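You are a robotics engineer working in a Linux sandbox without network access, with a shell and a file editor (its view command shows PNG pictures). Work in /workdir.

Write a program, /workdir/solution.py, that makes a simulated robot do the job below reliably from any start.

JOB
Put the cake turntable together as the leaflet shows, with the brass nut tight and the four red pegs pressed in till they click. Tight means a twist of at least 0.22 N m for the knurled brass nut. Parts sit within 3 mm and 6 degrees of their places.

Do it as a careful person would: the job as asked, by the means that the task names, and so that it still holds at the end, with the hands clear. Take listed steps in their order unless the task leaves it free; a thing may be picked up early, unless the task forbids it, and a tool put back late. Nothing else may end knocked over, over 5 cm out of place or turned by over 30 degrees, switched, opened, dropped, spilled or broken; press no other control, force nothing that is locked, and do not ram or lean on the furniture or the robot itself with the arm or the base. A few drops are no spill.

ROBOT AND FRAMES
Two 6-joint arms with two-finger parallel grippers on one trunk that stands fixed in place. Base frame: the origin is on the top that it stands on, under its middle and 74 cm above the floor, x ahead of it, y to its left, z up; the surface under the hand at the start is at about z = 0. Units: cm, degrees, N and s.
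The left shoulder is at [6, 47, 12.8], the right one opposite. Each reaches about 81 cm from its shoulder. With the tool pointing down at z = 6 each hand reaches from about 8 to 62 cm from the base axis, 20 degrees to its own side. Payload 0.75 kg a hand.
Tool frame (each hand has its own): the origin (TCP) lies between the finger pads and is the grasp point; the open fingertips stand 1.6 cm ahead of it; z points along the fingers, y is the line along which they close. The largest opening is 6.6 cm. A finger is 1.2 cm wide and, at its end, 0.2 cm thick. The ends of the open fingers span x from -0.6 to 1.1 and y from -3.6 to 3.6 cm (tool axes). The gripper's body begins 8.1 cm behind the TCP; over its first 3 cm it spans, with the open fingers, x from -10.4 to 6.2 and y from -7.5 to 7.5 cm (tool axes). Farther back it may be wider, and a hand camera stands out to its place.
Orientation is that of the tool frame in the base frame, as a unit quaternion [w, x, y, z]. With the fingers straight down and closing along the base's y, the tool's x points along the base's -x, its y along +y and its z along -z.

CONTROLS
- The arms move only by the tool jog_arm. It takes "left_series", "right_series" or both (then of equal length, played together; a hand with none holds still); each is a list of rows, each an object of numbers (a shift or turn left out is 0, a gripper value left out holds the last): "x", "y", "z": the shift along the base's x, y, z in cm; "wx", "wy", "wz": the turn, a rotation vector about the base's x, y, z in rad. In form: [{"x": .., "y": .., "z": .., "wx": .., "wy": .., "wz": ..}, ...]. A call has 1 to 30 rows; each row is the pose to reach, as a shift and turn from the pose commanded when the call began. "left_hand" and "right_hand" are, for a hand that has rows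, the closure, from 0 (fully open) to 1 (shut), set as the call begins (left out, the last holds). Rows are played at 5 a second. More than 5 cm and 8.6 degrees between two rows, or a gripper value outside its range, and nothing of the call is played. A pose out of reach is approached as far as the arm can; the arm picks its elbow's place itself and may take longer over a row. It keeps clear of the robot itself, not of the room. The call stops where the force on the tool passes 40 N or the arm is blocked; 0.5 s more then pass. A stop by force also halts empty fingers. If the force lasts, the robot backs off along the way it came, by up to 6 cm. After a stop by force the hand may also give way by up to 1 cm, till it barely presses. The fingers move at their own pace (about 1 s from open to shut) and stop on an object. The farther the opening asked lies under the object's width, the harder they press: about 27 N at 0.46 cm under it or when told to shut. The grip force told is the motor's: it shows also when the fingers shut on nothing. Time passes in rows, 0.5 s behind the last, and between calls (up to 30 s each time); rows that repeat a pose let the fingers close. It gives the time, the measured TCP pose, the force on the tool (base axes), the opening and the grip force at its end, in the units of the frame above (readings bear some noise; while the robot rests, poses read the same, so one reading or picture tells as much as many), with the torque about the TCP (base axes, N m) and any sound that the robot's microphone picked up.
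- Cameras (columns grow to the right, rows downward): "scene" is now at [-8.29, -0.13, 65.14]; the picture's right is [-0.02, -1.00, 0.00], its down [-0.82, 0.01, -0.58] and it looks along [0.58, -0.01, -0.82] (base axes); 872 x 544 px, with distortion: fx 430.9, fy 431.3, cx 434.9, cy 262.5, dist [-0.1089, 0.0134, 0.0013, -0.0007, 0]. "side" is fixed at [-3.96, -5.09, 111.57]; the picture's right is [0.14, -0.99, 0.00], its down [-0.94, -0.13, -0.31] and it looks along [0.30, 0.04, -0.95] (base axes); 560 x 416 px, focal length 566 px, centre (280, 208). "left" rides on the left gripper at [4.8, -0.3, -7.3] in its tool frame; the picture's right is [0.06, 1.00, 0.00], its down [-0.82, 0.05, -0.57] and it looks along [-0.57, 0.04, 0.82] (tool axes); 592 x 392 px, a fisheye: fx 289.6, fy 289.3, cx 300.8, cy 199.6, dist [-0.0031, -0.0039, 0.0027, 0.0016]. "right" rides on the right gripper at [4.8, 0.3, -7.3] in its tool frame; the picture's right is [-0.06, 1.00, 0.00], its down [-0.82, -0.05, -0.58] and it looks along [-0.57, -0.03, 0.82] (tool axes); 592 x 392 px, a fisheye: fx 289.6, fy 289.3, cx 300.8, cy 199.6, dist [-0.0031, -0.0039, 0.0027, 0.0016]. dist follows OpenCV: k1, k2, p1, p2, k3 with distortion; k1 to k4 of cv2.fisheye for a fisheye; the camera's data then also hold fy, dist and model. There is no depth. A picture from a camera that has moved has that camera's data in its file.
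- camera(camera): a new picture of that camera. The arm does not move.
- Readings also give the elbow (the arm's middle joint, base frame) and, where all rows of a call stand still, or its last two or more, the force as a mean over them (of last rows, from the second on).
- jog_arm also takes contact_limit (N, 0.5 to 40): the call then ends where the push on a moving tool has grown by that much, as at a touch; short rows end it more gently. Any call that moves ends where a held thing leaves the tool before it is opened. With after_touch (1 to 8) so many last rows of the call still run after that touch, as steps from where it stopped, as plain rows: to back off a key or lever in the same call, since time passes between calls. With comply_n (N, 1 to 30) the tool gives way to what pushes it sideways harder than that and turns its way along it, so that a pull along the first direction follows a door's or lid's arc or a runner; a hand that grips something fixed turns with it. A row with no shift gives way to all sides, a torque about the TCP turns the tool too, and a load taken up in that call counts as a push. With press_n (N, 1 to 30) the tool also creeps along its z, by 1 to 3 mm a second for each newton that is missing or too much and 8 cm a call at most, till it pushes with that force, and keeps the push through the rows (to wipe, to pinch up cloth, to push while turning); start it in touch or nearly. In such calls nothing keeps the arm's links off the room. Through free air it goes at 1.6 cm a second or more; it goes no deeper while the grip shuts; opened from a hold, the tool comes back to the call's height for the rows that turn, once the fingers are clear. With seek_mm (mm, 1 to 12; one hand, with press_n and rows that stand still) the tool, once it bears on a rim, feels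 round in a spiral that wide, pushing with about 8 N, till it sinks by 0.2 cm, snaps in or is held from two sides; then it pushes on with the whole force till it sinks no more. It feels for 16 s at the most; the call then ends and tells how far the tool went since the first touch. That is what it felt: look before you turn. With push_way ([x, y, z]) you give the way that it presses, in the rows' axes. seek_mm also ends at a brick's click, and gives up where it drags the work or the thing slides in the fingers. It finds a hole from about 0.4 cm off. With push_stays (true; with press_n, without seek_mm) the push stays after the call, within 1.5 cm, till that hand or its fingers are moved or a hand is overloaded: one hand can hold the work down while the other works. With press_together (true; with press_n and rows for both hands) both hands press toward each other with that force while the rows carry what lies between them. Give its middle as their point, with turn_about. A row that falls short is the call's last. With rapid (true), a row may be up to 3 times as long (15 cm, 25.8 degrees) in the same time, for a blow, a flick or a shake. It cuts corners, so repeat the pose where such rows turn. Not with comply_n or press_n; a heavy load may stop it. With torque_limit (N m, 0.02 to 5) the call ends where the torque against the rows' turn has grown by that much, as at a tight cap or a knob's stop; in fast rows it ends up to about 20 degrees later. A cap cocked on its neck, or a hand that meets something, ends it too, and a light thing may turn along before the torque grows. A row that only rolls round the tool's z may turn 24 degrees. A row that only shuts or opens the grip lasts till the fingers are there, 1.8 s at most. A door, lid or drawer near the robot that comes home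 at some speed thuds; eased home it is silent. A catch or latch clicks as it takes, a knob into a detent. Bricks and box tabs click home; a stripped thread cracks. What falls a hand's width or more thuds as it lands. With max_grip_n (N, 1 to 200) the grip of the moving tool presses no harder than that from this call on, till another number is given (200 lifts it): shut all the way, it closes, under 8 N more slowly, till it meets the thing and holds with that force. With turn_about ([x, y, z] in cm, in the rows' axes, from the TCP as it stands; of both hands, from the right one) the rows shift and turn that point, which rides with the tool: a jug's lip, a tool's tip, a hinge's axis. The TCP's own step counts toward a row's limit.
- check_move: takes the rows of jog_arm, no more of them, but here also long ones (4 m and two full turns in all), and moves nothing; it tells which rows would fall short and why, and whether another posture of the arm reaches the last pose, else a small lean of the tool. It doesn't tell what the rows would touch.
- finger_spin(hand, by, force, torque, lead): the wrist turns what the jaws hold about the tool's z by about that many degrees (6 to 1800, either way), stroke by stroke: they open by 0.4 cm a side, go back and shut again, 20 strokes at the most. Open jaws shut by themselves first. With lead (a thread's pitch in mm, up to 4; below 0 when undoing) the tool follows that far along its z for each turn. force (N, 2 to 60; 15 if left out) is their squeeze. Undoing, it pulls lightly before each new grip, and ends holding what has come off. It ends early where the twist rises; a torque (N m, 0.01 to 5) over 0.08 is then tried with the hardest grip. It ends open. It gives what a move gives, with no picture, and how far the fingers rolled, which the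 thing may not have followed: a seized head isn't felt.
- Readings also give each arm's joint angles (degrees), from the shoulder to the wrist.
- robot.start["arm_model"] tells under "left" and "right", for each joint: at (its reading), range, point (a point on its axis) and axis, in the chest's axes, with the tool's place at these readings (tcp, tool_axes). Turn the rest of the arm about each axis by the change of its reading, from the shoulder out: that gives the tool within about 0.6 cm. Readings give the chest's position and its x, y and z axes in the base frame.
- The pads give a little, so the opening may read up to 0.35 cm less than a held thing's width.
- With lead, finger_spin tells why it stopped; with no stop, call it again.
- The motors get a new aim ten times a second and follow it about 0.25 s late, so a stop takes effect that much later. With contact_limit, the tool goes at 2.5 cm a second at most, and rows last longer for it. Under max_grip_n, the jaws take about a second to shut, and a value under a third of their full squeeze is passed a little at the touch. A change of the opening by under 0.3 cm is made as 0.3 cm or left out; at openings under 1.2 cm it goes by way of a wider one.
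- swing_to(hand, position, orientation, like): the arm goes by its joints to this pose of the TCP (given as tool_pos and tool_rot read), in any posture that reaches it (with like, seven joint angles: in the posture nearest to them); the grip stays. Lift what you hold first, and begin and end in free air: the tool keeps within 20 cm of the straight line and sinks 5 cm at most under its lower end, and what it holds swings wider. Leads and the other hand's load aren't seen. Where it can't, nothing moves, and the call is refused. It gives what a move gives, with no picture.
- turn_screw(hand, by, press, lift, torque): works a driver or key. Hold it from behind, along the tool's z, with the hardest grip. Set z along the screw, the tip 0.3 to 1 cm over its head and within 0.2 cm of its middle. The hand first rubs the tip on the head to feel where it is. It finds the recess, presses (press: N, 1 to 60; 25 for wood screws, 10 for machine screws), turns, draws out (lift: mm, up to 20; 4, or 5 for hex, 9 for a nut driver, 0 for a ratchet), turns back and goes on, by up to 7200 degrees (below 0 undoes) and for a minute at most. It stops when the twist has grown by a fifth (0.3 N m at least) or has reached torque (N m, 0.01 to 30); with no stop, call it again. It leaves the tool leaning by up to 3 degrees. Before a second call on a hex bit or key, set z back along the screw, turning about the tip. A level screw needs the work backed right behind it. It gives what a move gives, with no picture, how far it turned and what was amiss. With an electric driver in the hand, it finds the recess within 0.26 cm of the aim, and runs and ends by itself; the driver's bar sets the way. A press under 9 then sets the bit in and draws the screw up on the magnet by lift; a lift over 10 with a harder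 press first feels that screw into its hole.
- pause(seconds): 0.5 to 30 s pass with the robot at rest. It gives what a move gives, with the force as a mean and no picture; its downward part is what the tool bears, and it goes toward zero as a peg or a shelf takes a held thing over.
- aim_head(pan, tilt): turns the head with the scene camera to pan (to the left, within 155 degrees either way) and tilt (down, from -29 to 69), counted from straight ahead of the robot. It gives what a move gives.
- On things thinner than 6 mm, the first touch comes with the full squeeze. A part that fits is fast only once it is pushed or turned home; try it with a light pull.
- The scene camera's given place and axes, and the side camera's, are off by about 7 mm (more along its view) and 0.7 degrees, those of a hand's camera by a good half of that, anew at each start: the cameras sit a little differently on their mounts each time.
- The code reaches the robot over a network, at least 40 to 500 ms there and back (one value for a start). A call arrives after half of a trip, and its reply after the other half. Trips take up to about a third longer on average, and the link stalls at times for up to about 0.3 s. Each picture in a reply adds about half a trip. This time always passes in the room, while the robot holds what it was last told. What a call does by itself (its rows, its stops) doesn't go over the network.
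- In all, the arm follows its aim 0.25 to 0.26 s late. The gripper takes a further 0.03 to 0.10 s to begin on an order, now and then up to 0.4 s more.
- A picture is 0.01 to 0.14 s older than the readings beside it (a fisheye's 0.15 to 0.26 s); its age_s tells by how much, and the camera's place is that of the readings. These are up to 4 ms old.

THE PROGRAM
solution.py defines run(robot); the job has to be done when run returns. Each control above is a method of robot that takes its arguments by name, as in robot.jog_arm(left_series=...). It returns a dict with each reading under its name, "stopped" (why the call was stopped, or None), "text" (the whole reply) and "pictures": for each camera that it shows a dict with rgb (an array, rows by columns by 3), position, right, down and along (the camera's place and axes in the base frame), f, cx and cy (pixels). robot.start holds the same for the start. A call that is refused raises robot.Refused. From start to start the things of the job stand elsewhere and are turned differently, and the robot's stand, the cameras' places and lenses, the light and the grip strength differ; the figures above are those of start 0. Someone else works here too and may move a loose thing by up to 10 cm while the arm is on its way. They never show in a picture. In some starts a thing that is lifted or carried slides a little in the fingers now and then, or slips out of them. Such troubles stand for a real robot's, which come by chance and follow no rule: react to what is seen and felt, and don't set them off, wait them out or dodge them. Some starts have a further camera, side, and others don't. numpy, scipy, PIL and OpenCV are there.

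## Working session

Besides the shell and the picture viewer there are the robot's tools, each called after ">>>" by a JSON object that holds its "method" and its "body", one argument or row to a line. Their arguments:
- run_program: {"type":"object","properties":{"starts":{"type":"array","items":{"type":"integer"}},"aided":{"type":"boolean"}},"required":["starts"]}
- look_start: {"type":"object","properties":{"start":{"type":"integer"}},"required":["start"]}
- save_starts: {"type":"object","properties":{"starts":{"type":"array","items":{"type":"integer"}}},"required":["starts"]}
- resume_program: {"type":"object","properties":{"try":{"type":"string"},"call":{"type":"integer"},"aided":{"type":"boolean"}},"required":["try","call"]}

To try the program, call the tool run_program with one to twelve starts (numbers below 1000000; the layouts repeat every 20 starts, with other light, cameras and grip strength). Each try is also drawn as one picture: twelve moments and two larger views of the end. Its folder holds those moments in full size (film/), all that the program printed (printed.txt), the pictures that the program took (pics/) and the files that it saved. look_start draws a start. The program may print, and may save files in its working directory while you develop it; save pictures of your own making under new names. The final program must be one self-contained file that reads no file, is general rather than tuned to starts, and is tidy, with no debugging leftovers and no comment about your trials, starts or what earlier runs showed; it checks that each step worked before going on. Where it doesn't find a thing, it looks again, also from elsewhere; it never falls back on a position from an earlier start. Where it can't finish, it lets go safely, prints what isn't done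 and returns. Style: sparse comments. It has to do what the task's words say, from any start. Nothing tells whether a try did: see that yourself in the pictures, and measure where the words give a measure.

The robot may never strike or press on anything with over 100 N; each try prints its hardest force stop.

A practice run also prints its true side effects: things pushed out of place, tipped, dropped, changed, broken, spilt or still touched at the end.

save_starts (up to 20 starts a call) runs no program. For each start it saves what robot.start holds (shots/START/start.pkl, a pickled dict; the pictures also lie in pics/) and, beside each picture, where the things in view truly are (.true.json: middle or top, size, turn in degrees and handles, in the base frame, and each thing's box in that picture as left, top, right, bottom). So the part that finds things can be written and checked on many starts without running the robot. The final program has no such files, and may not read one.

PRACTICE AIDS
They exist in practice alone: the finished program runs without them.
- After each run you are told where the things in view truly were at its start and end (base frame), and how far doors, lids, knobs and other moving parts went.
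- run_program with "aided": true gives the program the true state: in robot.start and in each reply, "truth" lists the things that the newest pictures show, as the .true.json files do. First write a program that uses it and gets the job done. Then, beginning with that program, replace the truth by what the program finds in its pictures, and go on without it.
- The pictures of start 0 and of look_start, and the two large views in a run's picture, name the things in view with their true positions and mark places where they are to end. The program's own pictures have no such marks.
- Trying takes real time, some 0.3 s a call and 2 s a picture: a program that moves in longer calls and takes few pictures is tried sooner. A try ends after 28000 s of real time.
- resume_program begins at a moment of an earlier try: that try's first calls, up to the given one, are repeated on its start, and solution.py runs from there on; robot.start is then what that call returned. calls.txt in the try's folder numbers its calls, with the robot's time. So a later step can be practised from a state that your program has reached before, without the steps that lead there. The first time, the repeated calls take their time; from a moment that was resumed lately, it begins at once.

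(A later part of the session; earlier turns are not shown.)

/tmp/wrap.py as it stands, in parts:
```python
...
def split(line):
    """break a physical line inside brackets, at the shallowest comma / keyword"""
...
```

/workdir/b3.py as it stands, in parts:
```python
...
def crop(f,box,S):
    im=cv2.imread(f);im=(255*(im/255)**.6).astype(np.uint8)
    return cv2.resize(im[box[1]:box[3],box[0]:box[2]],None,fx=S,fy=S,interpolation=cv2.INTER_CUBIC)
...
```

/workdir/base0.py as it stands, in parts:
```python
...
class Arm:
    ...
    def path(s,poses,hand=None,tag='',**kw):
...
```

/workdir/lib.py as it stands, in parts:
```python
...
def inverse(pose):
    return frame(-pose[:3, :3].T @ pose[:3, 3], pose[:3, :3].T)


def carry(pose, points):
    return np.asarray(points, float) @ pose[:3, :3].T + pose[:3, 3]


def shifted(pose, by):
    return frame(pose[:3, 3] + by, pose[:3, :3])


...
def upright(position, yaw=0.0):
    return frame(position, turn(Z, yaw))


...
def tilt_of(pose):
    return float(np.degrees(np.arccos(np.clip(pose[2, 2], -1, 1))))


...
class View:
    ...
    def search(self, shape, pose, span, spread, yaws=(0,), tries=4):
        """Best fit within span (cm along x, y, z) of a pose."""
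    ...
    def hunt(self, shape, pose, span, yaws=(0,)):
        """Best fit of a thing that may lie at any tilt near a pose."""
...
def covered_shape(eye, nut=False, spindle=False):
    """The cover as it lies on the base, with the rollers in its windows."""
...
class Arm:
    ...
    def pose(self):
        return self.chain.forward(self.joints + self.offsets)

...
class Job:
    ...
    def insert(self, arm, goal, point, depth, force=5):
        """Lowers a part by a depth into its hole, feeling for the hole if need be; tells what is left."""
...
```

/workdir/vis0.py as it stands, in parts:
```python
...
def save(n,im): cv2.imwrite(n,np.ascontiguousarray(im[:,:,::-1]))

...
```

```bash
cd /workdir && for d in 041_start170 041_start176 042_start185 045_start195 048_start5232; do echo == $d; awk '/===== fit_spindle/{on=1} /===== fit_platter/{on=0} on&&/held|detail|settled|insert|bore|\[\[/' runs/$d/said.txt | tail -8 | cut -c1-170; done; cat dev.py | head -80
```

```text
== 041_start170
[403 701s] held [-0.07  0.02 -0.01  0.27  0.66 -0.08] 73 0.74 1.08
[403 701s] detail [-0.03  0.05] 20 0.85
[405 703s] held [-0.08  0.01  0.01  0.24  0.45 -0.07] 73 0.78 1.08
[405 703s] detail [0.   0.04] 26 1.0
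[407 707s] settled [ 0.01 -0.   -2.95]
[408 709s] insert 2.43 2.11 [-0.04  0.04 -2.11] [ 8.2 -9.4  2.3]
[409 712s] inserted [-0.15  0.14 -0.46] [  8.8 -10.7   6.8]
[413 717s] bore -0.09 [0.95 0.97 0.98] 60
== 041_start176
[285 454s] detail [0.   0.01] 22 1.0
[287 456s] held [-0.03  0.01 -0.16  0.53  0.4  -0.14] 68 0.87 1.05
[287 456s] detail [0.02 0.03] 23 0.91
[292 462s] settled [ 0.03  0.02 -2.65]
[293 464s] insert 2.43 2.34 [-0.02  0.09 -2.34] [  8.1 -11.2   3.1]
   # 294 jog_arm ['the left tool went since the first touch: [-0.02, 0.06, -2.19]', 'stopped in row 2 (left hand): it sank and bears again, or is held from two sides']
[294 468s] inserted [ 0.    0.   -0.14] [ 1.1 -0.9  1.8]
[298 473s] bore -0.0 [0.96 0.98 0.98] 60
== 042_start185
[389 587s] detail [0.   0.02] 22 1.0
[392 589s] held [-0.04  0.03 -0.04  0.19  0.93 -0.05] 68 0.79 1.07
[392 589s] detail [-0.    0.02] 21 0.95
[397 595s] settled [-0.02  0.01 -2.66]
[398 597s] insert 2.43 2.43 [-0.18  0.18 -2.43] [  8.6 -10.1   3.1]
   # 399 jog_arm ['the left tool went since the first touch: [-0.08, 0.07, -2.27]', 'stopped in row 2 (left hand): it sank and bears again, or is held from two sides']
[399 602s] inserted [ 0.   0.  -0.1] [-0.9  2.   1.3]
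[404 608s] bore -0.07 [0.96 0.97 0.98] 60
== 045_start195
[421 598s] held [-0.09  0.02 -0.02  0.46  0.11 -0.12] 66 0.86 1.07
[421 598s] detail [0.   0.01] 29 0.9
[424 601s] held [-0.09  0.02 -0.02  0.36  0.61 -0.1 ] 67 0.82 1.07
[424 601s] detail [-0.02  0.  ] 21 1.0
[430 608s] settled [-0.   -0.05 -2.7 ]
[431 610s] insert 2.43 2.16 [-0.04  0.1  -2.16] [ 4.8 -6.7  1.4]
[432 629s] inserted [ 0.    0.   -0.18] [-12.   14.2  10.8]
[437 639s] bore -0.08 [0.9  0.94 0.95] 55
== 048_start5232
[421 701s] held [-0.11  0.01  0.02  0.05  0.19 -0.01] 69 0.93 1.06
[421 701s] detail [-0.01  0.01] 28 1.0
[424 705s] held [-0.1   0.01  0.02  0.17  0.81 -0.05] 71 0.8 1.06
[424 705s] detail [-0.02 -0.  ] 20 1.0
[426 709s] settled [-0.   -0.02 -2.77]
[427 711s] insert 2.43 1.83 [-0.01  0.06 -1.83] [  9.4 -12.5   0.8]
[428 713s] inserted [-0.05  0.11 -0.54] [ 10.3 -12.5   2.7]
[433 719s] bore -0.17 [0.95 0.96 0.96] 60
import pickle as _pk,base64 as _b64,zlib as _zl,traceback as _tb,re as _re
np.set_printoptions(precision=2,suppress=True,linewidth=200)
_OUT=open('said.txt','w',buffering=1)
def note(*a): print(*a,file=_OUT)
_LOG=[];_FITS=[];_JOB=[None];_STATEOF=lambda:{k:copy.copy(getattr(_JOB[0],k)) for k in('in_rack','in_base','in_stand','in_platter','done')};_STATE=None
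class _Spy:
    def __init__(s,robot): s._r=robot; s.start=robot.start; s.Refused=robot.Refused; s.n=0; s.truth=robot.start.get('truth'); s.t=0; s.pictures=0
    def __getattr__(s,name):
        f=getattr(s._r,name)
        def call(**kw):
            r=f(**kw); s.n+=1; s.pictures+=name=='camera'
            if r.get('truth') is not None: s.truth=r['truth']
            s.t=r.get('time',s.t)
            _LOG.append(dict(n=s.n,name=name,kw=kw,r={k:v for k,v in r.items() if k not in('pictures',)}))
            extra=[l for l in r['text'].split('\n') if l and not l.startswith(('left','right','chest','head','time','taken','stops so far'))]
            if extra or r['stopped']: note('   #',s.n,name,[e.replace('; the commanded pose is now the measured one','') for e in extra or [r['stopped']]])
            return r
        return call
_SPY=[None]
def say(*a):
    if a and isinstance(a[0],str) and a[0][:3].isupper(): print(f'[{_SPY[0].n}]',*a)
    note(f'[{_SPY[0].n} {_SPY[0].t:.0f}s]',*[round(float(x),2) if isinstance(x,(float,np.floating)) else x for x in a])
def show(p): return f'{p[:3,3]} rv{np.degrees(rotvec(p[:3,:3])).round(1)}'
def off(a,b): return difference(a,b)*[1,1,1,57.3,57.3,57.3]
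def truth(word,near=None,within=3):
    t=[(x['centre'],x['yaw'],x['tilt']) for x in (_SPY[0].truth or []) if word in x['name']]
    return [x for x in t if near is None or length(np.array(x[0][:2])-near[:2])<within]
def snap(view,name,*pairs):
    im=cv2.resize(np.clip(255*(view.rgb/255)**.8,0,255).astype(np.uint8)[:,:,::-1],None,fx=2,fy=2,interpolation=cv2.INTER_CUBIC)
    for shape,pose in pairs:
        pts,tg,n,found=view.matches(shape,pose,2.5);px=view.project(pts)
        for p,t,f in zip(px,tg,found): cv2.circle(im,tuple(((p+.5)*2).astype(int)),2,(255,0,255) if f and length(p-t)<1 else (0,0,255),-1)
    _FITS.append(dict(n=_SPY[0].n,name=name,number=getattr(view,'number',None),camera=view.pose,hand=getattr(view,'hand',None),poses=[p for _,p in pairs],blind=cv2.imencode('.png',(view.blind>.5).astype(np.uint8))[1],state=_STATEOF()))
    cv2.putText(im,f'{_SPY[0].n} {name}',(8,30),0,1,(0,255,0),2)
    cv2.imwrite(f'v{_SPY[0].n:04d}_{name}.jpg',im,[1,85])
def _plain(o,skip): return {k:v for k,v in vars(o).items() if k not in skip}
def checkpoint(job,name):
    st=dict(n=_SPY[0].n,job=_plain(job,('robot','left','right','arms')),
            arms=[dict(_plain(a,('robot','rays','reply','chain','partner')),chain=vars(a.chain),part=a.part and a.part.name) for a in job.arms],lens=job.lens_for_dev)
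    _pk.dump(st,open(f's{_SPY[0].n:04d}_{name}.pkl','wb'));say('=====',name)
def _restore(spy):
    st=_pk.loads(_zl.decompress(_b64.b64decode(_STATE)));spy.n=st['n']
    job=Job.__new__(Job);vars(job).update(st['job']);job.robot=spy;arms=[]
    for d,lens in zip(st['arms'],st['lens']):
        a=Arm.__new__(Arm);c=Chain.__new__(Chain);vars(c).update(d['chain']);vars(a).update(d);a.chain=c;a.part=a.part and globals()[a.part.upper()+'_PART'];a.robot=spy;a.sounds=[]
        v=View.__new__(View);v.centre,v.focal,shape=lens;v.blind=np.zeros(shape);a.rays=v.rays();arms.append(a)
    job.left,job.right=job.arms=tuple(arms);job.left.partner,job.right.partner=job.right,job.left
    return job
def experiment(job):
    job.work()
    if job.pan is not None: job.robot.camera(camera='scene')
def run(robot):
    spy=_Spy(robot);_SPY[0]=spy
    try:
        if _STATE: job=_restore(spy)
        else:
            job=Job(spy);job.lens_for_dev=[(v.centre,v.focal,v.blind.shape) for v in (View(robot.start['pictures'][s]) for s in('left','right'))]
        _JOB[0]=job;experiment(job)
    except Exception: note(_tb.format_exc());print(_tb.format_exc()[-250:])
    finally: _pk.dump(_LOG,open('log.pkl','wb'));_pk.dump(_FITS,open('fits.pkl','wb'))
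```

```bash
cd /workdir && cat > solution.py <<'EOF'
import numpy as np
def tell(robot,tag):
    r=robot.pause(seconds=.5); c=robot.camera(camera='left')
    t={x['name']:x for x in c['truth']}
    print(tag,r['left_tool_pos'],r['left_contact_force'],r['left_opening'])
    for n,x in t.items():
        if 'spindle' in n or 'base' in n: print('   ',{k:v for k,v in x.items() if k in('name','centre','tilt','yaw','axis','up')})
def run(robot):
    tell(robot,'now')
    for k in range(3):
        robot.jog_arm(left_series=[{'z':-.2},{'z':-.4},{'z':-.4}]); tell(robot,'down')
EOF
```

```text
(no output)
```

>>> {"method": "resume_program", "body": {
  "try": "047_start5232",
  "call": 396,
  "aided": true
}}

```text
start 5232: the program ran to its end; ended at 676 s after 11 calls; force stops 0; side effects: tt spindle is still touched; picture: runs/049_start5232/film.png
truly, at the start (base frame, cm): turntable base middle [40.7, 2.4, 5.7], turned -91.0 degrees; roller middle [23.3, -4.2, 3.5], turned -1.0 degrees; roller middle [23.2, -8.9, 3.5], turned -1.0 degrees; roller middle [23.1, -13.6, 3.5], turned -1.0 degrees; roller middle [23.0, -18.3, 3.5], turned -1.0 degrees; roller middle [22.9, -23.0, 3.5], turned -1.0 degrees; roller middle [22.8, -27.7, 3.5], turned -1.0 degrees; roller middle [22.7, -32.4, 3.5], turned -1.0 degrees; roller middle [22.6, -37.1, 3.5], turned -1.0 degrees; roller cover middle [40.2, -27.6, 2.1], turned -81.0 degrees; steel spindle middle [23.0, 17.6, 3.7], turned -91.0 degrees; turntable platter middle [40.5, 32.4, 2.7], turned -91.0 degrees; knurled brass nut middle [24.0, 8.3, 2.0], turned -91.0 degrees; stop peg middle [23.4, 36.0, 3.4], turned -91.0 degrees; stop peg middle [23.3, 31.4, 3.4], turned -91.0 degrees; stop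 peg middle [23.2, 26.8, 3.4], turned -91.0 degrees
truly, at the end (base frame, cm): turntable base middle [38.6, 4.8, 5.7], turned -88.0 degrees; roller middle [43.7, 10.2, 7.1], turned 47.0 degrees; roller middle [38.3, 12.2, 7.1], turned 92.0 degrees; roller middle [45.8, 5.1, 7.1], turned 3.0 degrees; roller middle [33.3, 9.8, 7.1], turned -43.0 degrees; roller middle [33.5, -0.6, 7.1], turned 47.0 degrees; roller middle [44.0, -0.2, 7.1], turned -43.0 degrees; roller middle [38.8, -2.6, 7.1], turned -88.0 degrees; roller middle [31.2, 4.5, 7.1], turned 2.0 degrees; roller cover middle [38.6, 4.8, 8.1], turned -44.0 degrees; steel spindle middle [38.9, 4.5, 11.8], turned -96.0 degrees; turntable platter middle [40.5, 32.5, 2.7], turned -91.0 degrees; knurled brass nut middle [38.6, 4.8, 9.4], turned -121.0 degrees; stop peg middle [23.4, 36.0, 3.4], turned -91.0 degrees; stop peg middle [23.3, 31.4, 3.4], turned -91.0 degrees; stop peg middle [23.2, 26.8, 3.4], turned -91.0 degrees
now [38.42, 4.6, 14.62] [6.4, -9.4, 3.2] 1.06
    {'name': 'turntable base', 'centre': [38.6, 4.8, 5.7], 'yaw': -88.0, 'tilt': 0}
    {'name': 'steel spindle', 'centre': [38.8, 4.6, 11.8], 'yaw': -96.0, 'tilt': 3}
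down [38.47, 4.56, 14.61] [5.6, -7.8, 6.3] 1.06
    {'name': 'turntable base', 'centre': [38.6, 4.8, 5.7], 'yaw': -88.0, 'tilt': 0}
    {'name': 'steel spindle', 'centre': [38.9, 4.5, 11.8], 'yaw': -96.0, 'tilt': 3}
down [38.49, 4.56, 14.61] [4.5, -5.9, 8.2] 1.06
    {'name': 'turntable base', 'centre': [38.6, 4.8, 5.7], 'yaw': -88.0, 'tilt': 0}
    {'name': 'steel spindle', 'centre': [38.9, 4.5, 11.8], 'yaw': -96.0, 'tilt': 3}
down [38.52, 4.53, 14.61] [4.0, -5.3, 9.8] 1.06
    {'name': 'turntable base', 'centre': [38.6, 4.8, 5.7], 'yaw': -88.0, 'tilt': 0}
    {'name': 'steel spindle', 'centre': [38.9, 4.5, 11.8], 'yaw': -96.0, 'tilt': 3}
```

```bash
cd /workdir && cat > solution.py <<'EOF'
import numpy as np
def run(robot):
    r=robot.pause(seconds=.5); c=robot.camera(camera='left')
    print(r['left_tool_pos'],r['left_tool_rot'],r['left_contact_force'],r['left_opening'],r['left_joint angles'])
    for x in c['truth']:
        if 'spindle' in x['name'] or 'base' in x['name']: print('   ',x)
EOF
```

```text
(no output)
```

>>> {"method": "resume_program", "body": {
  "try": "047_start5232",
  "call": 395,
  "aided": true
}}

```text
start 5232: the program ran to its end; ended at 664 s after 2 calls; force stops 0; side effects: tt spindle is still touched; picture: runs/050_start5232/film.png
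truly, at the start (base frame, cm): turntable base middle [40.7, 2.4, 5.7], turned -91.0 degrees; roller middle [23.3, -4.2, 3.5], turned -1.0 degrees; roller middle [23.2, -8.9, 3.5], turned -1.0 degrees; roller middle [23.1, -13.6, 3.5], turned -1.0 degrees; roller middle [23.0, -18.3, 3.5], turned -1.0 degrees; roller middle [22.9, -23.0, 3.5], turned -1.0 degrees; roller middle [22.8, -27.7, 3.5], turned -1.0 degrees; roller middle [22.7, -32.4, 3.5], turned -1.0 degrees; roller middle [22.6, -37.1, 3.5], turned -1.0 degrees; roller cover middle [40.2, -27.6, 2.1], turned -81.0 degrees; steel spindle middle [23.0, 17.6, 3.7], turned -91.0 degrees; turntable platter middle [40.5, 32.4, 2.7], turned -91.0 degrees; knurled brass nut middle [24.0, 8.3, 2.0], turned -91.0 degrees; stop peg middle [23.4, 36.0, 3.4], turned -91.0 degrees; stop peg middle [23.3, 31.4, 3.4], turned -91.0 degrees; stop peg middle [23.2, 26.8, 3.4], turned -91.0 degrees
truly, at the end (base frame, cm): turntable base middle [38.6, 4.8, 5.7], turned -88.0 degrees; roller middle [43.7, 10.2, 7.1], turned 47.0 degrees; roller middle [38.3, 12.2, 7.1], turned 92.0 degrees; roller middle [45.8, 5.1, 7.1], turned 3.0 degrees; roller middle [33.3, 9.8, 7.1], turned -43.0 degrees; roller middle [33.5, -0.6, 7.1], turned 47.0 degrees; roller middle [44.0, -0.2, 7.1], turned -43.0 degrees; roller middle [38.8, -2.6, 7.1], turned -88.0 degrees; roller middle [31.2, 4.5, 7.1], turned 2.0 degrees; roller cover middle [38.6, 4.8, 8.1], turned -44.0 degrees; steel spindle middle [38.6, 4.9, 12.0], turned -96.0 degrees; turntable platter middle [40.5, 32.5, 2.7], turned -91.0 degrees; knurled brass nut middle [38.6, 4.8, 9.4], turned -121.0 degrees; stop peg middle [23.4, 36.0, 3.4], turned -91.0 degrees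; stop peg middle [23.3, 31.4, 3.4], turned -91.0 degrees; stop peg middle [23.2, 26.8, 3.4], turned -91.0 degrees
[38.24, 4.83, 14.84] [0.127, 0.442, 0.884, -0.088] [2.2, -3.2, -4.5] 1.06 [51.5, 23.3, 0.0, 74.7, 3.3, 64.5, -2.6]
    {'name': 'turntable base', 'centre': [38.6, 4.8, 5.7], 'size': [19.4, 19.4, 8.5], 'yaw': -88.0, 'tilt': 0, 'foot_top_z': [1.4, 9.9]}
    {'name': 'steel spindle', 'centre': [38.6, 4.9, 12.0], 'size': [1.2, 1.2, 3.8], 'yaw': -96.0, 'tilt': 0, 'foot_top_z': [10.1, 13.9]}
```

>>> {"method": "resume_program", "body": {
  "try": "047_start5232",
  "call": 389,
  "aided": true
}}

```text
start 5232: the program ran to its end; ended at 655 s after 2 calls; force stops 0; side effects: tt spindle is still touched; picture: runs/051_start5232/film.png
truly, at the start (base frame, cm): turntable base middle [40.7, 2.4, 5.7], turned -91.0 degrees; roller middle [23.3, -4.2, 3.5], turned -1.0 degrees; roller middle [23.2, -8.9, 3.5], turned -1.0 degrees; roller middle [23.1, -13.6, 3.5], turned -1.0 degrees; roller middle [23.0, -18.3, 3.5], turned -1.0 degrees; roller middle [22.9, -23.0, 3.5], turned -1.0 degrees; roller middle [22.8, -27.7, 3.5], turned -1.0 degrees; roller middle [22.7, -32.4, 3.5], turned -1.0 degrees; roller middle [22.6, -37.1, 3.5], turned -1.0 degrees; roller cover middle [40.2, -27.6, 2.1], turned -81.0 degrees; steel spindle middle [23.0, 17.6, 3.7], turned -91.0 degrees; turntable platter middle [40.5, 32.4, 2.7], turned -91.0 degrees; knurled brass nut middle [24.0, 8.3, 2.0], turned -91.0 degrees; stop peg middle [23.4, 36.0, 3.4], turned -91.0 degrees; stop peg middle [23.3, 31.4, 3.4], turned -91.0 degrees; stop peg middle [23.2, 26.8, 3.4], turned -91.0 degrees
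truly, at the end (base frame, cm): turntable base middle [38.6, 4.8, 5.7], turned -88.0 degrees; roller middle [43.7, 10.2, 7.1], turned 47.0 degrees; roller middle [38.3, 12.2, 7.1], turned 92.0 degrees; roller middle [45.8, 5.1, 7.1], turned 3.0 degrees; roller middle [33.3, 9.8, 7.1], turned -43.0 degrees; roller middle [33.5, -0.6, 7.1], turned 47.0 degrees; roller middle [44.0, -0.2, 7.1], turned -43.0 degrees; roller middle [38.8, -2.6, 7.1], turned -88.0 degrees; roller middle [31.2, 4.5, 7.1], turned 2.0 degrees; roller cover middle [38.6, 4.8, 8.1], turned -44.0 degrees; steel spindle middle [38.5, 4.7, 13.1], turned -96.0 degrees; turntable platter middle [40.5, 32.5, 2.7], turned -91.0 degrees; knurled brass nut middle [38.6, 4.8, 9.4], turned -121.0 degrees; stop peg middle [23.4, 36.0, 3.4], turned -91.0 degrees; stop peg middle [23.3, 31.4, 3.4], turned -91.0 degrees; stop peg middle [23.2, 26.8, 3.4], turned -91.0 degrees
[38.12, 4.64, 15.92] [0.128, 0.446, 0.882, -0.084] [7.0, -9.8, 0.8] 1.06 [51.9, 23.3, 0.0, 72.5, 2.7, 66.8, -2.5]
    {'name': 'turntable base', 'centre': [38.6, 4.8, 5.7], 'size': [19.4, 19.4, 8.5], 'yaw': -88.0, 'tilt': 0, 'foot_top_z': [1.4, 9.9]}
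    {'name': 'steel spindle', 'centre': [38.5, 4.7, 13.1], 'size': [1.2, 1.2, 3.8], 'yaw': -96.0, 'tilt': 1, 'foot_top_z': [11.2, 15.0]}
```

```bash
cd /workdir && cp final_v2.py solution.py && python3 - <<'EOF'
from PIL import Image, ImageDraw
import glob,re
calls=[l.split() for l in open('runs/047_start5236/calls.txt')]
cams=[(int(c[0]),float(c[1])) for c in calls if c[3]=='camera']
fs=sorted(glob.glob('runs/047_start5236/pics/*.png'))
fs=[f for f in fs if not f.split('/')[-1].startswith('000')]
print(len(cams),len(fs))
sel=list(zip(cams[::-1],fs[::-1]))[::-1][-58:-22]
tiles=[]
for (n,t),f in sel:
    im=Image.open(f).convert('RGB'); c=im.crop((186,90,426,290)).resize((252,210),Image.LANCZOS)
    ImageDraw.Draw(c).text((4,4),f'{n} {t:.0f}s '+f.split('_')[-1][0],fill='yellow'); tiles.append(c)
w,h=tiles[0].size
M=Image.new('RGB',(6*w,6*h))
for i,t in enumerate(tiles): M.paste(t,(i%6*w,i//6*h))
M.save('/tmp/m.png'); print(M.size)
EOF
```

```text
142 142
(1512, 1260)
```

View /tmp/m.png

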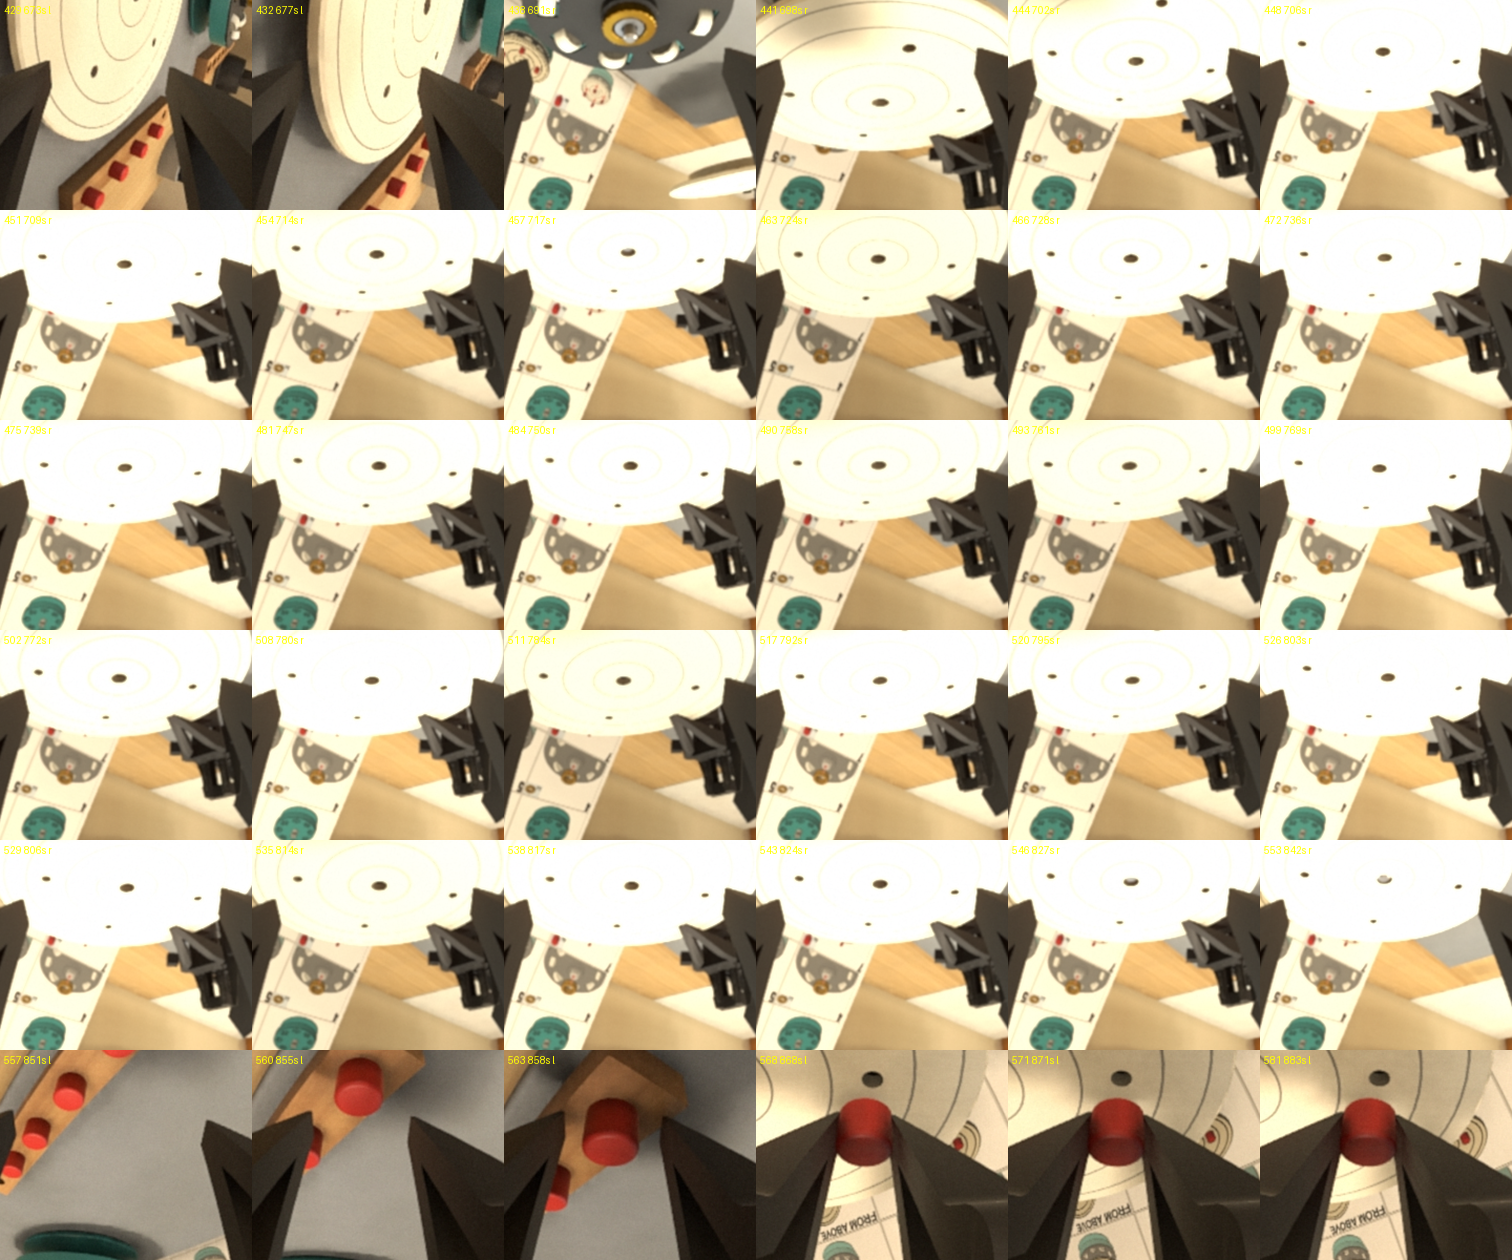

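```bash
cd /workdir && python3 - <<'EOF'
from PIL import Image, ImageDraw
import glob,re
calls=[l.split() for l in open('runs/047_start5236/calls.txt')]
cams=[(int(c[0]),float(c[1])) for c in calls if c[3]=='camera']
fs=[f for f in sorted(glob.glob('runs/047_start5236/pics/*.png')) if not f.split('/')[-1].startswith('000')]
sel=list(zip(cams,fs))[-24:-12]
tiles=[]
for (n,t),f in sel:
    im=Image.open(f).convert('RGB'); c=im.crop((206,90,406,260)).resize((252,214),Image.LANCZOS)
    ImageDraw.Draw(c).text((4,4),f'{n} {t:.0f}s '+f.split('_')[-1][0],fill='blue'); tiles.append(c)
w,h=tiles[0].size
M=Image.new('RGB',(6*w,2*h))
for i,t in enumerate(tiles): M.paste(t,(i%6*w,i//6*h))
M.save('/tmp/m.png'); print(M.size)
p=0
print(' '.join(f"{c[0]}{c[3][0]}:{float(c[1])-float(b[1]):.1f}" for b,c in zip(calls,calls[1:]) if 568<=int(c[0])<=660))
EOF
for f in runs/04[1258]_*/said.txt; do awk -v f=$f '/===== fit_platter/{on=1} /===== fit_peg/{on=0} on&&/watched/{n++} END{printf "%s:%d ", substr(f,15,4), n}' $f; done; echo; for d in runs/04[67]_*; do echo -n "${d#runs/04?_start}:$(ls $d/pics | grep right.png | awk -F_ '$1>430' | wc -l) "; done
```

```text
(1512, 428)
568c:0.3 569j:1.4 570p:1.2 571c:0.3 572j:1.6 573j:1.2 574j:1.2 575j:1.2 576j:1.2 577j:1.2 578j:1.2 579j:1.1 580p:1.3 581c:0.3 582j:1.6 583j:1.1 584j:1.2 585j:1.2 586j:1.2 587j:2.0 588j:1.8 589j:1.8 590j:0.9 591j:1.0 592j:1.4 593j:1.8 594p:1.2 595c:0.3 596j:4.5 597p:1.3 598c:0.3 599j:2.3 600p:1.2 601c:0.3 602j:2.1 603p:1.3 604c:0.3 605j:1.9 606j:2.0 607j:4.4 608p:1.3 609c:0.3 610j:1.3 611p:1.3 612c:0.3 613j:2.2 614j:1.1 615j:1.2 616j:1.2 617j:1.2 618j:1.2 619j:1.8 620j:1.8 621j:1.7 622j:1.0 623j:1.0 624j:1.4 625j:1.8 626p:1.2 627c:0.3 628j:3.7 629p:1.3 630c:0.3 631j:2.3 632p:1.3 633c:0.2 634j:1.5 635p:1.3 636c:0.2 637j:1.7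 638j:2.0 639j:4.6 640p:1.2 641c:0.4 642j:1.6 643p:1.3 644c:0.2 645j:1.7 646j:1.2 647j:1.8 648j:1.8 649j:1.8 650j:1.0 651j:1.0 652j:1.3 653j:1.9 654p:1.3 655c:0.2 656j:4.1 657p:1.3 658c:0.3 659j:2.2 660p:1.2
156/:6 170/:5 171/:10 172/:125 173/:6 174/:6 175/:5 176/:5 177/:6 178/:7 179/:7 180/:5 172/:5 181/:5 182/:5 183/:5 184/:5 185/:6 186/:6 187/:6 188/:5 189/:5 190/:6 191/:5 192/:5 193/:5 194/:5 195/:5 196/:5 197/:5 198/:5 199/:5 200/:7 201/:5 202/:5 203/:5 5232:6 5236:6 
204:6 205:6 206:6 207:6 208:6 209:6 210:6 211:7 212:7 213:7 214:6 215:7 216:6 217:6 218:10 219:6 220:6 221:6 222:6 223:6 5224:8 5229:6 5232:0 5236:28 
```

View /tmp/m.png

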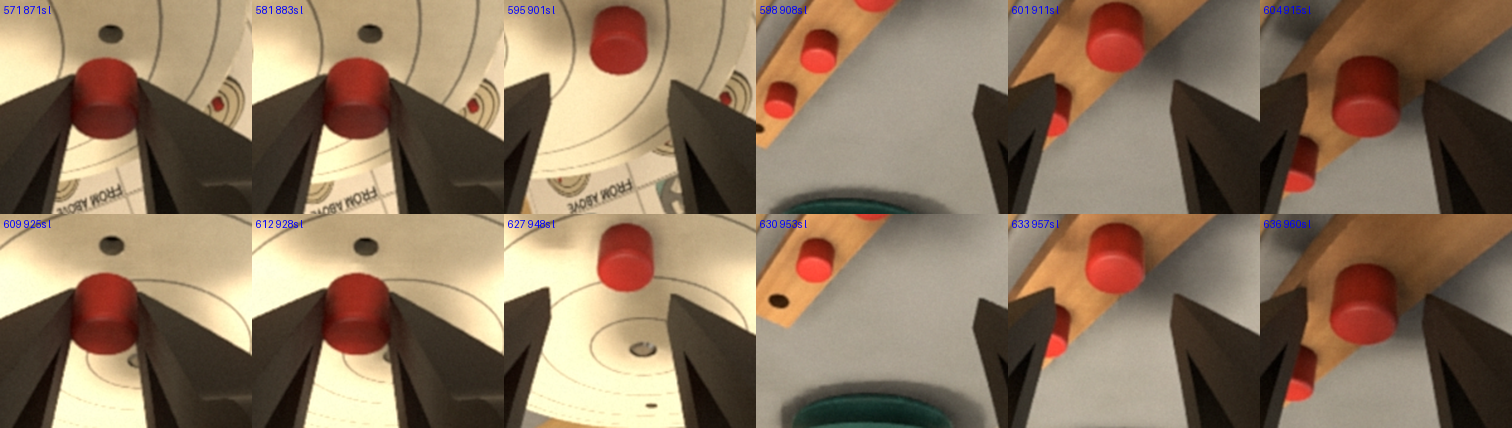

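```bash
cd /workdir && cat > /tmp/p.py <<'EOF'
import sys; sys.path.insert(0,'/workdir')
from lib import *
import json,glob
from PIL import Image
np.set_printoptions(precision=2,suppress=True)
d='runs/047_start5236'
calls=[l.split() for l in open(d+'/calls.txt')]
cams=[int(c[0]) for c in calls if c[3]=='camera']
fs=[f for f in sorted(glob.glob(d+'/pics/*.png')) if not f.split('/')[-1].startswith('000')]
def load(f):
    p=json.load(open(f[:-3]+'json')); p['rgb']=np.array(Image.open(f).convert('RGB')); return View(p)
sel=[(n,f) for n,f in zip(cams,fs) if 438<=n<=553]
v=load(sel[0][1]); c=v.hunt(lambda e:covered_shape(e,True,True),upright((36.7,3,7.68),-47),(3,3,1.5),(-10,0,10)); print('cover',c.pose[:3,3],c.share)
v=load(sel[-1][1]); ref=v.hunt(platter_shape,c.pose@upright((0,0,3.6),-44),(1,1,1),(-10,0,10)); print('seated',carry(inverse(c.pose),ref.pose[:3,3]),ref.share)
g=ref.pose
for n,f in sel[2:]:
    v=load(f); fit=v.search(platter_shape,shifted(ref.pose,.9*Z),(1,1,1.5),(2,2,2,5,5,5))
    rel=inverse(c.pose)@fit.pose
    print(n,(fit.pose-ref.pose)[:3,3],round(tilt_of(rel),1),round(fit.share,2),end=' | ')
print()
print(''.join(c[3][0] if c[3][0]!='c' else 'C' for c in calls[:290]).replace('pC','C'))
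EOF
python3 /tmp/p.py
```

```text
cover [37.32  2.72  6.73] 0.815625
seated [-0.09 -0.15  3.63] 0.6649484536082474
444 [-0.04  0.16  2.22] 0.2 0.63 | 448 [0.27 0.16 1.15] 1.2 0.6 | 451 [0.09 0.15 1.53] 0.3 0.58 | 454 [0.05 0.09 0.5 ] 2.3 0.66 | 457 [0.09 0.04 0.3 ] 1.9 0.67 | 463 [0.42 0.29 0.69] 0.9 0.73 | 466 [0.34 0.28 0.71] 0.9 0.64 | 472 [0.14 0.25 0.69] 2.8 0.63 | 475 [0.13 0.25 0.7 ] 3.1 0.59 | 481 [-0.13  0.16  0.66] 0.5 0.66 | 484 [-0.11  0.15  0.65] 0.2 0.62 | 490 [ 0.13 -0.05  0.63] 4.3 0.68 | 493 [ 0.26 -0.05  0.63] 4.5 0.7 | 499 [0.48 0.01 0.78] 0.8 0.59 | 502 [ 0.49 -0.01  0.76] 0.7 0.68 | 508 [0.6  0.28 0.73] 2.6 0.61 | 511 [0.65 0.28 0.72] 2.8 0.71 | 517 [0.34 0.48 0.71] 4.6 0.61 | 520 [0.31 0.48 0.7 ] 4.7 0.64 | 526 [-0.19  0.28  0.76] 1.3 0.58 | 529 [-0.1   0.27  0.74] 1.0 0.6 | 535 [-0.23  0.1   0.71] 0.2 0.68 | 538 [-0.28  0.08  0.77] 0.3 0.58 | 543 [-0.05 -0.07  0.55] 0.4 0.63 | 546 [ 0.03 -0.11  0.3 ] 0.5 0.63 | 553 [-0.    0.   -0.01] 0.9 0.64 | 
jjCCaCjCjCjCjCjjjCjCjjjjjCjCjCjjCjjjCjCjjjjjjjjjCjCjCjjCjjjCjCjjjjjjCjjCjCjCjjjCjCjjjjjjjjjCjCjCjCjjjCjCjjjjjCjCjCjCjjjCjCjjjjjjCjCjCjCjjjCjCjjjjjCjCjCjjjjCjjjjCjCjjCjjjCjCjjjjjjjjjCjCjCjjjjjCjjjCjCjjCjCjjCjjCjjCjjjjjCjCjCjjj
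```

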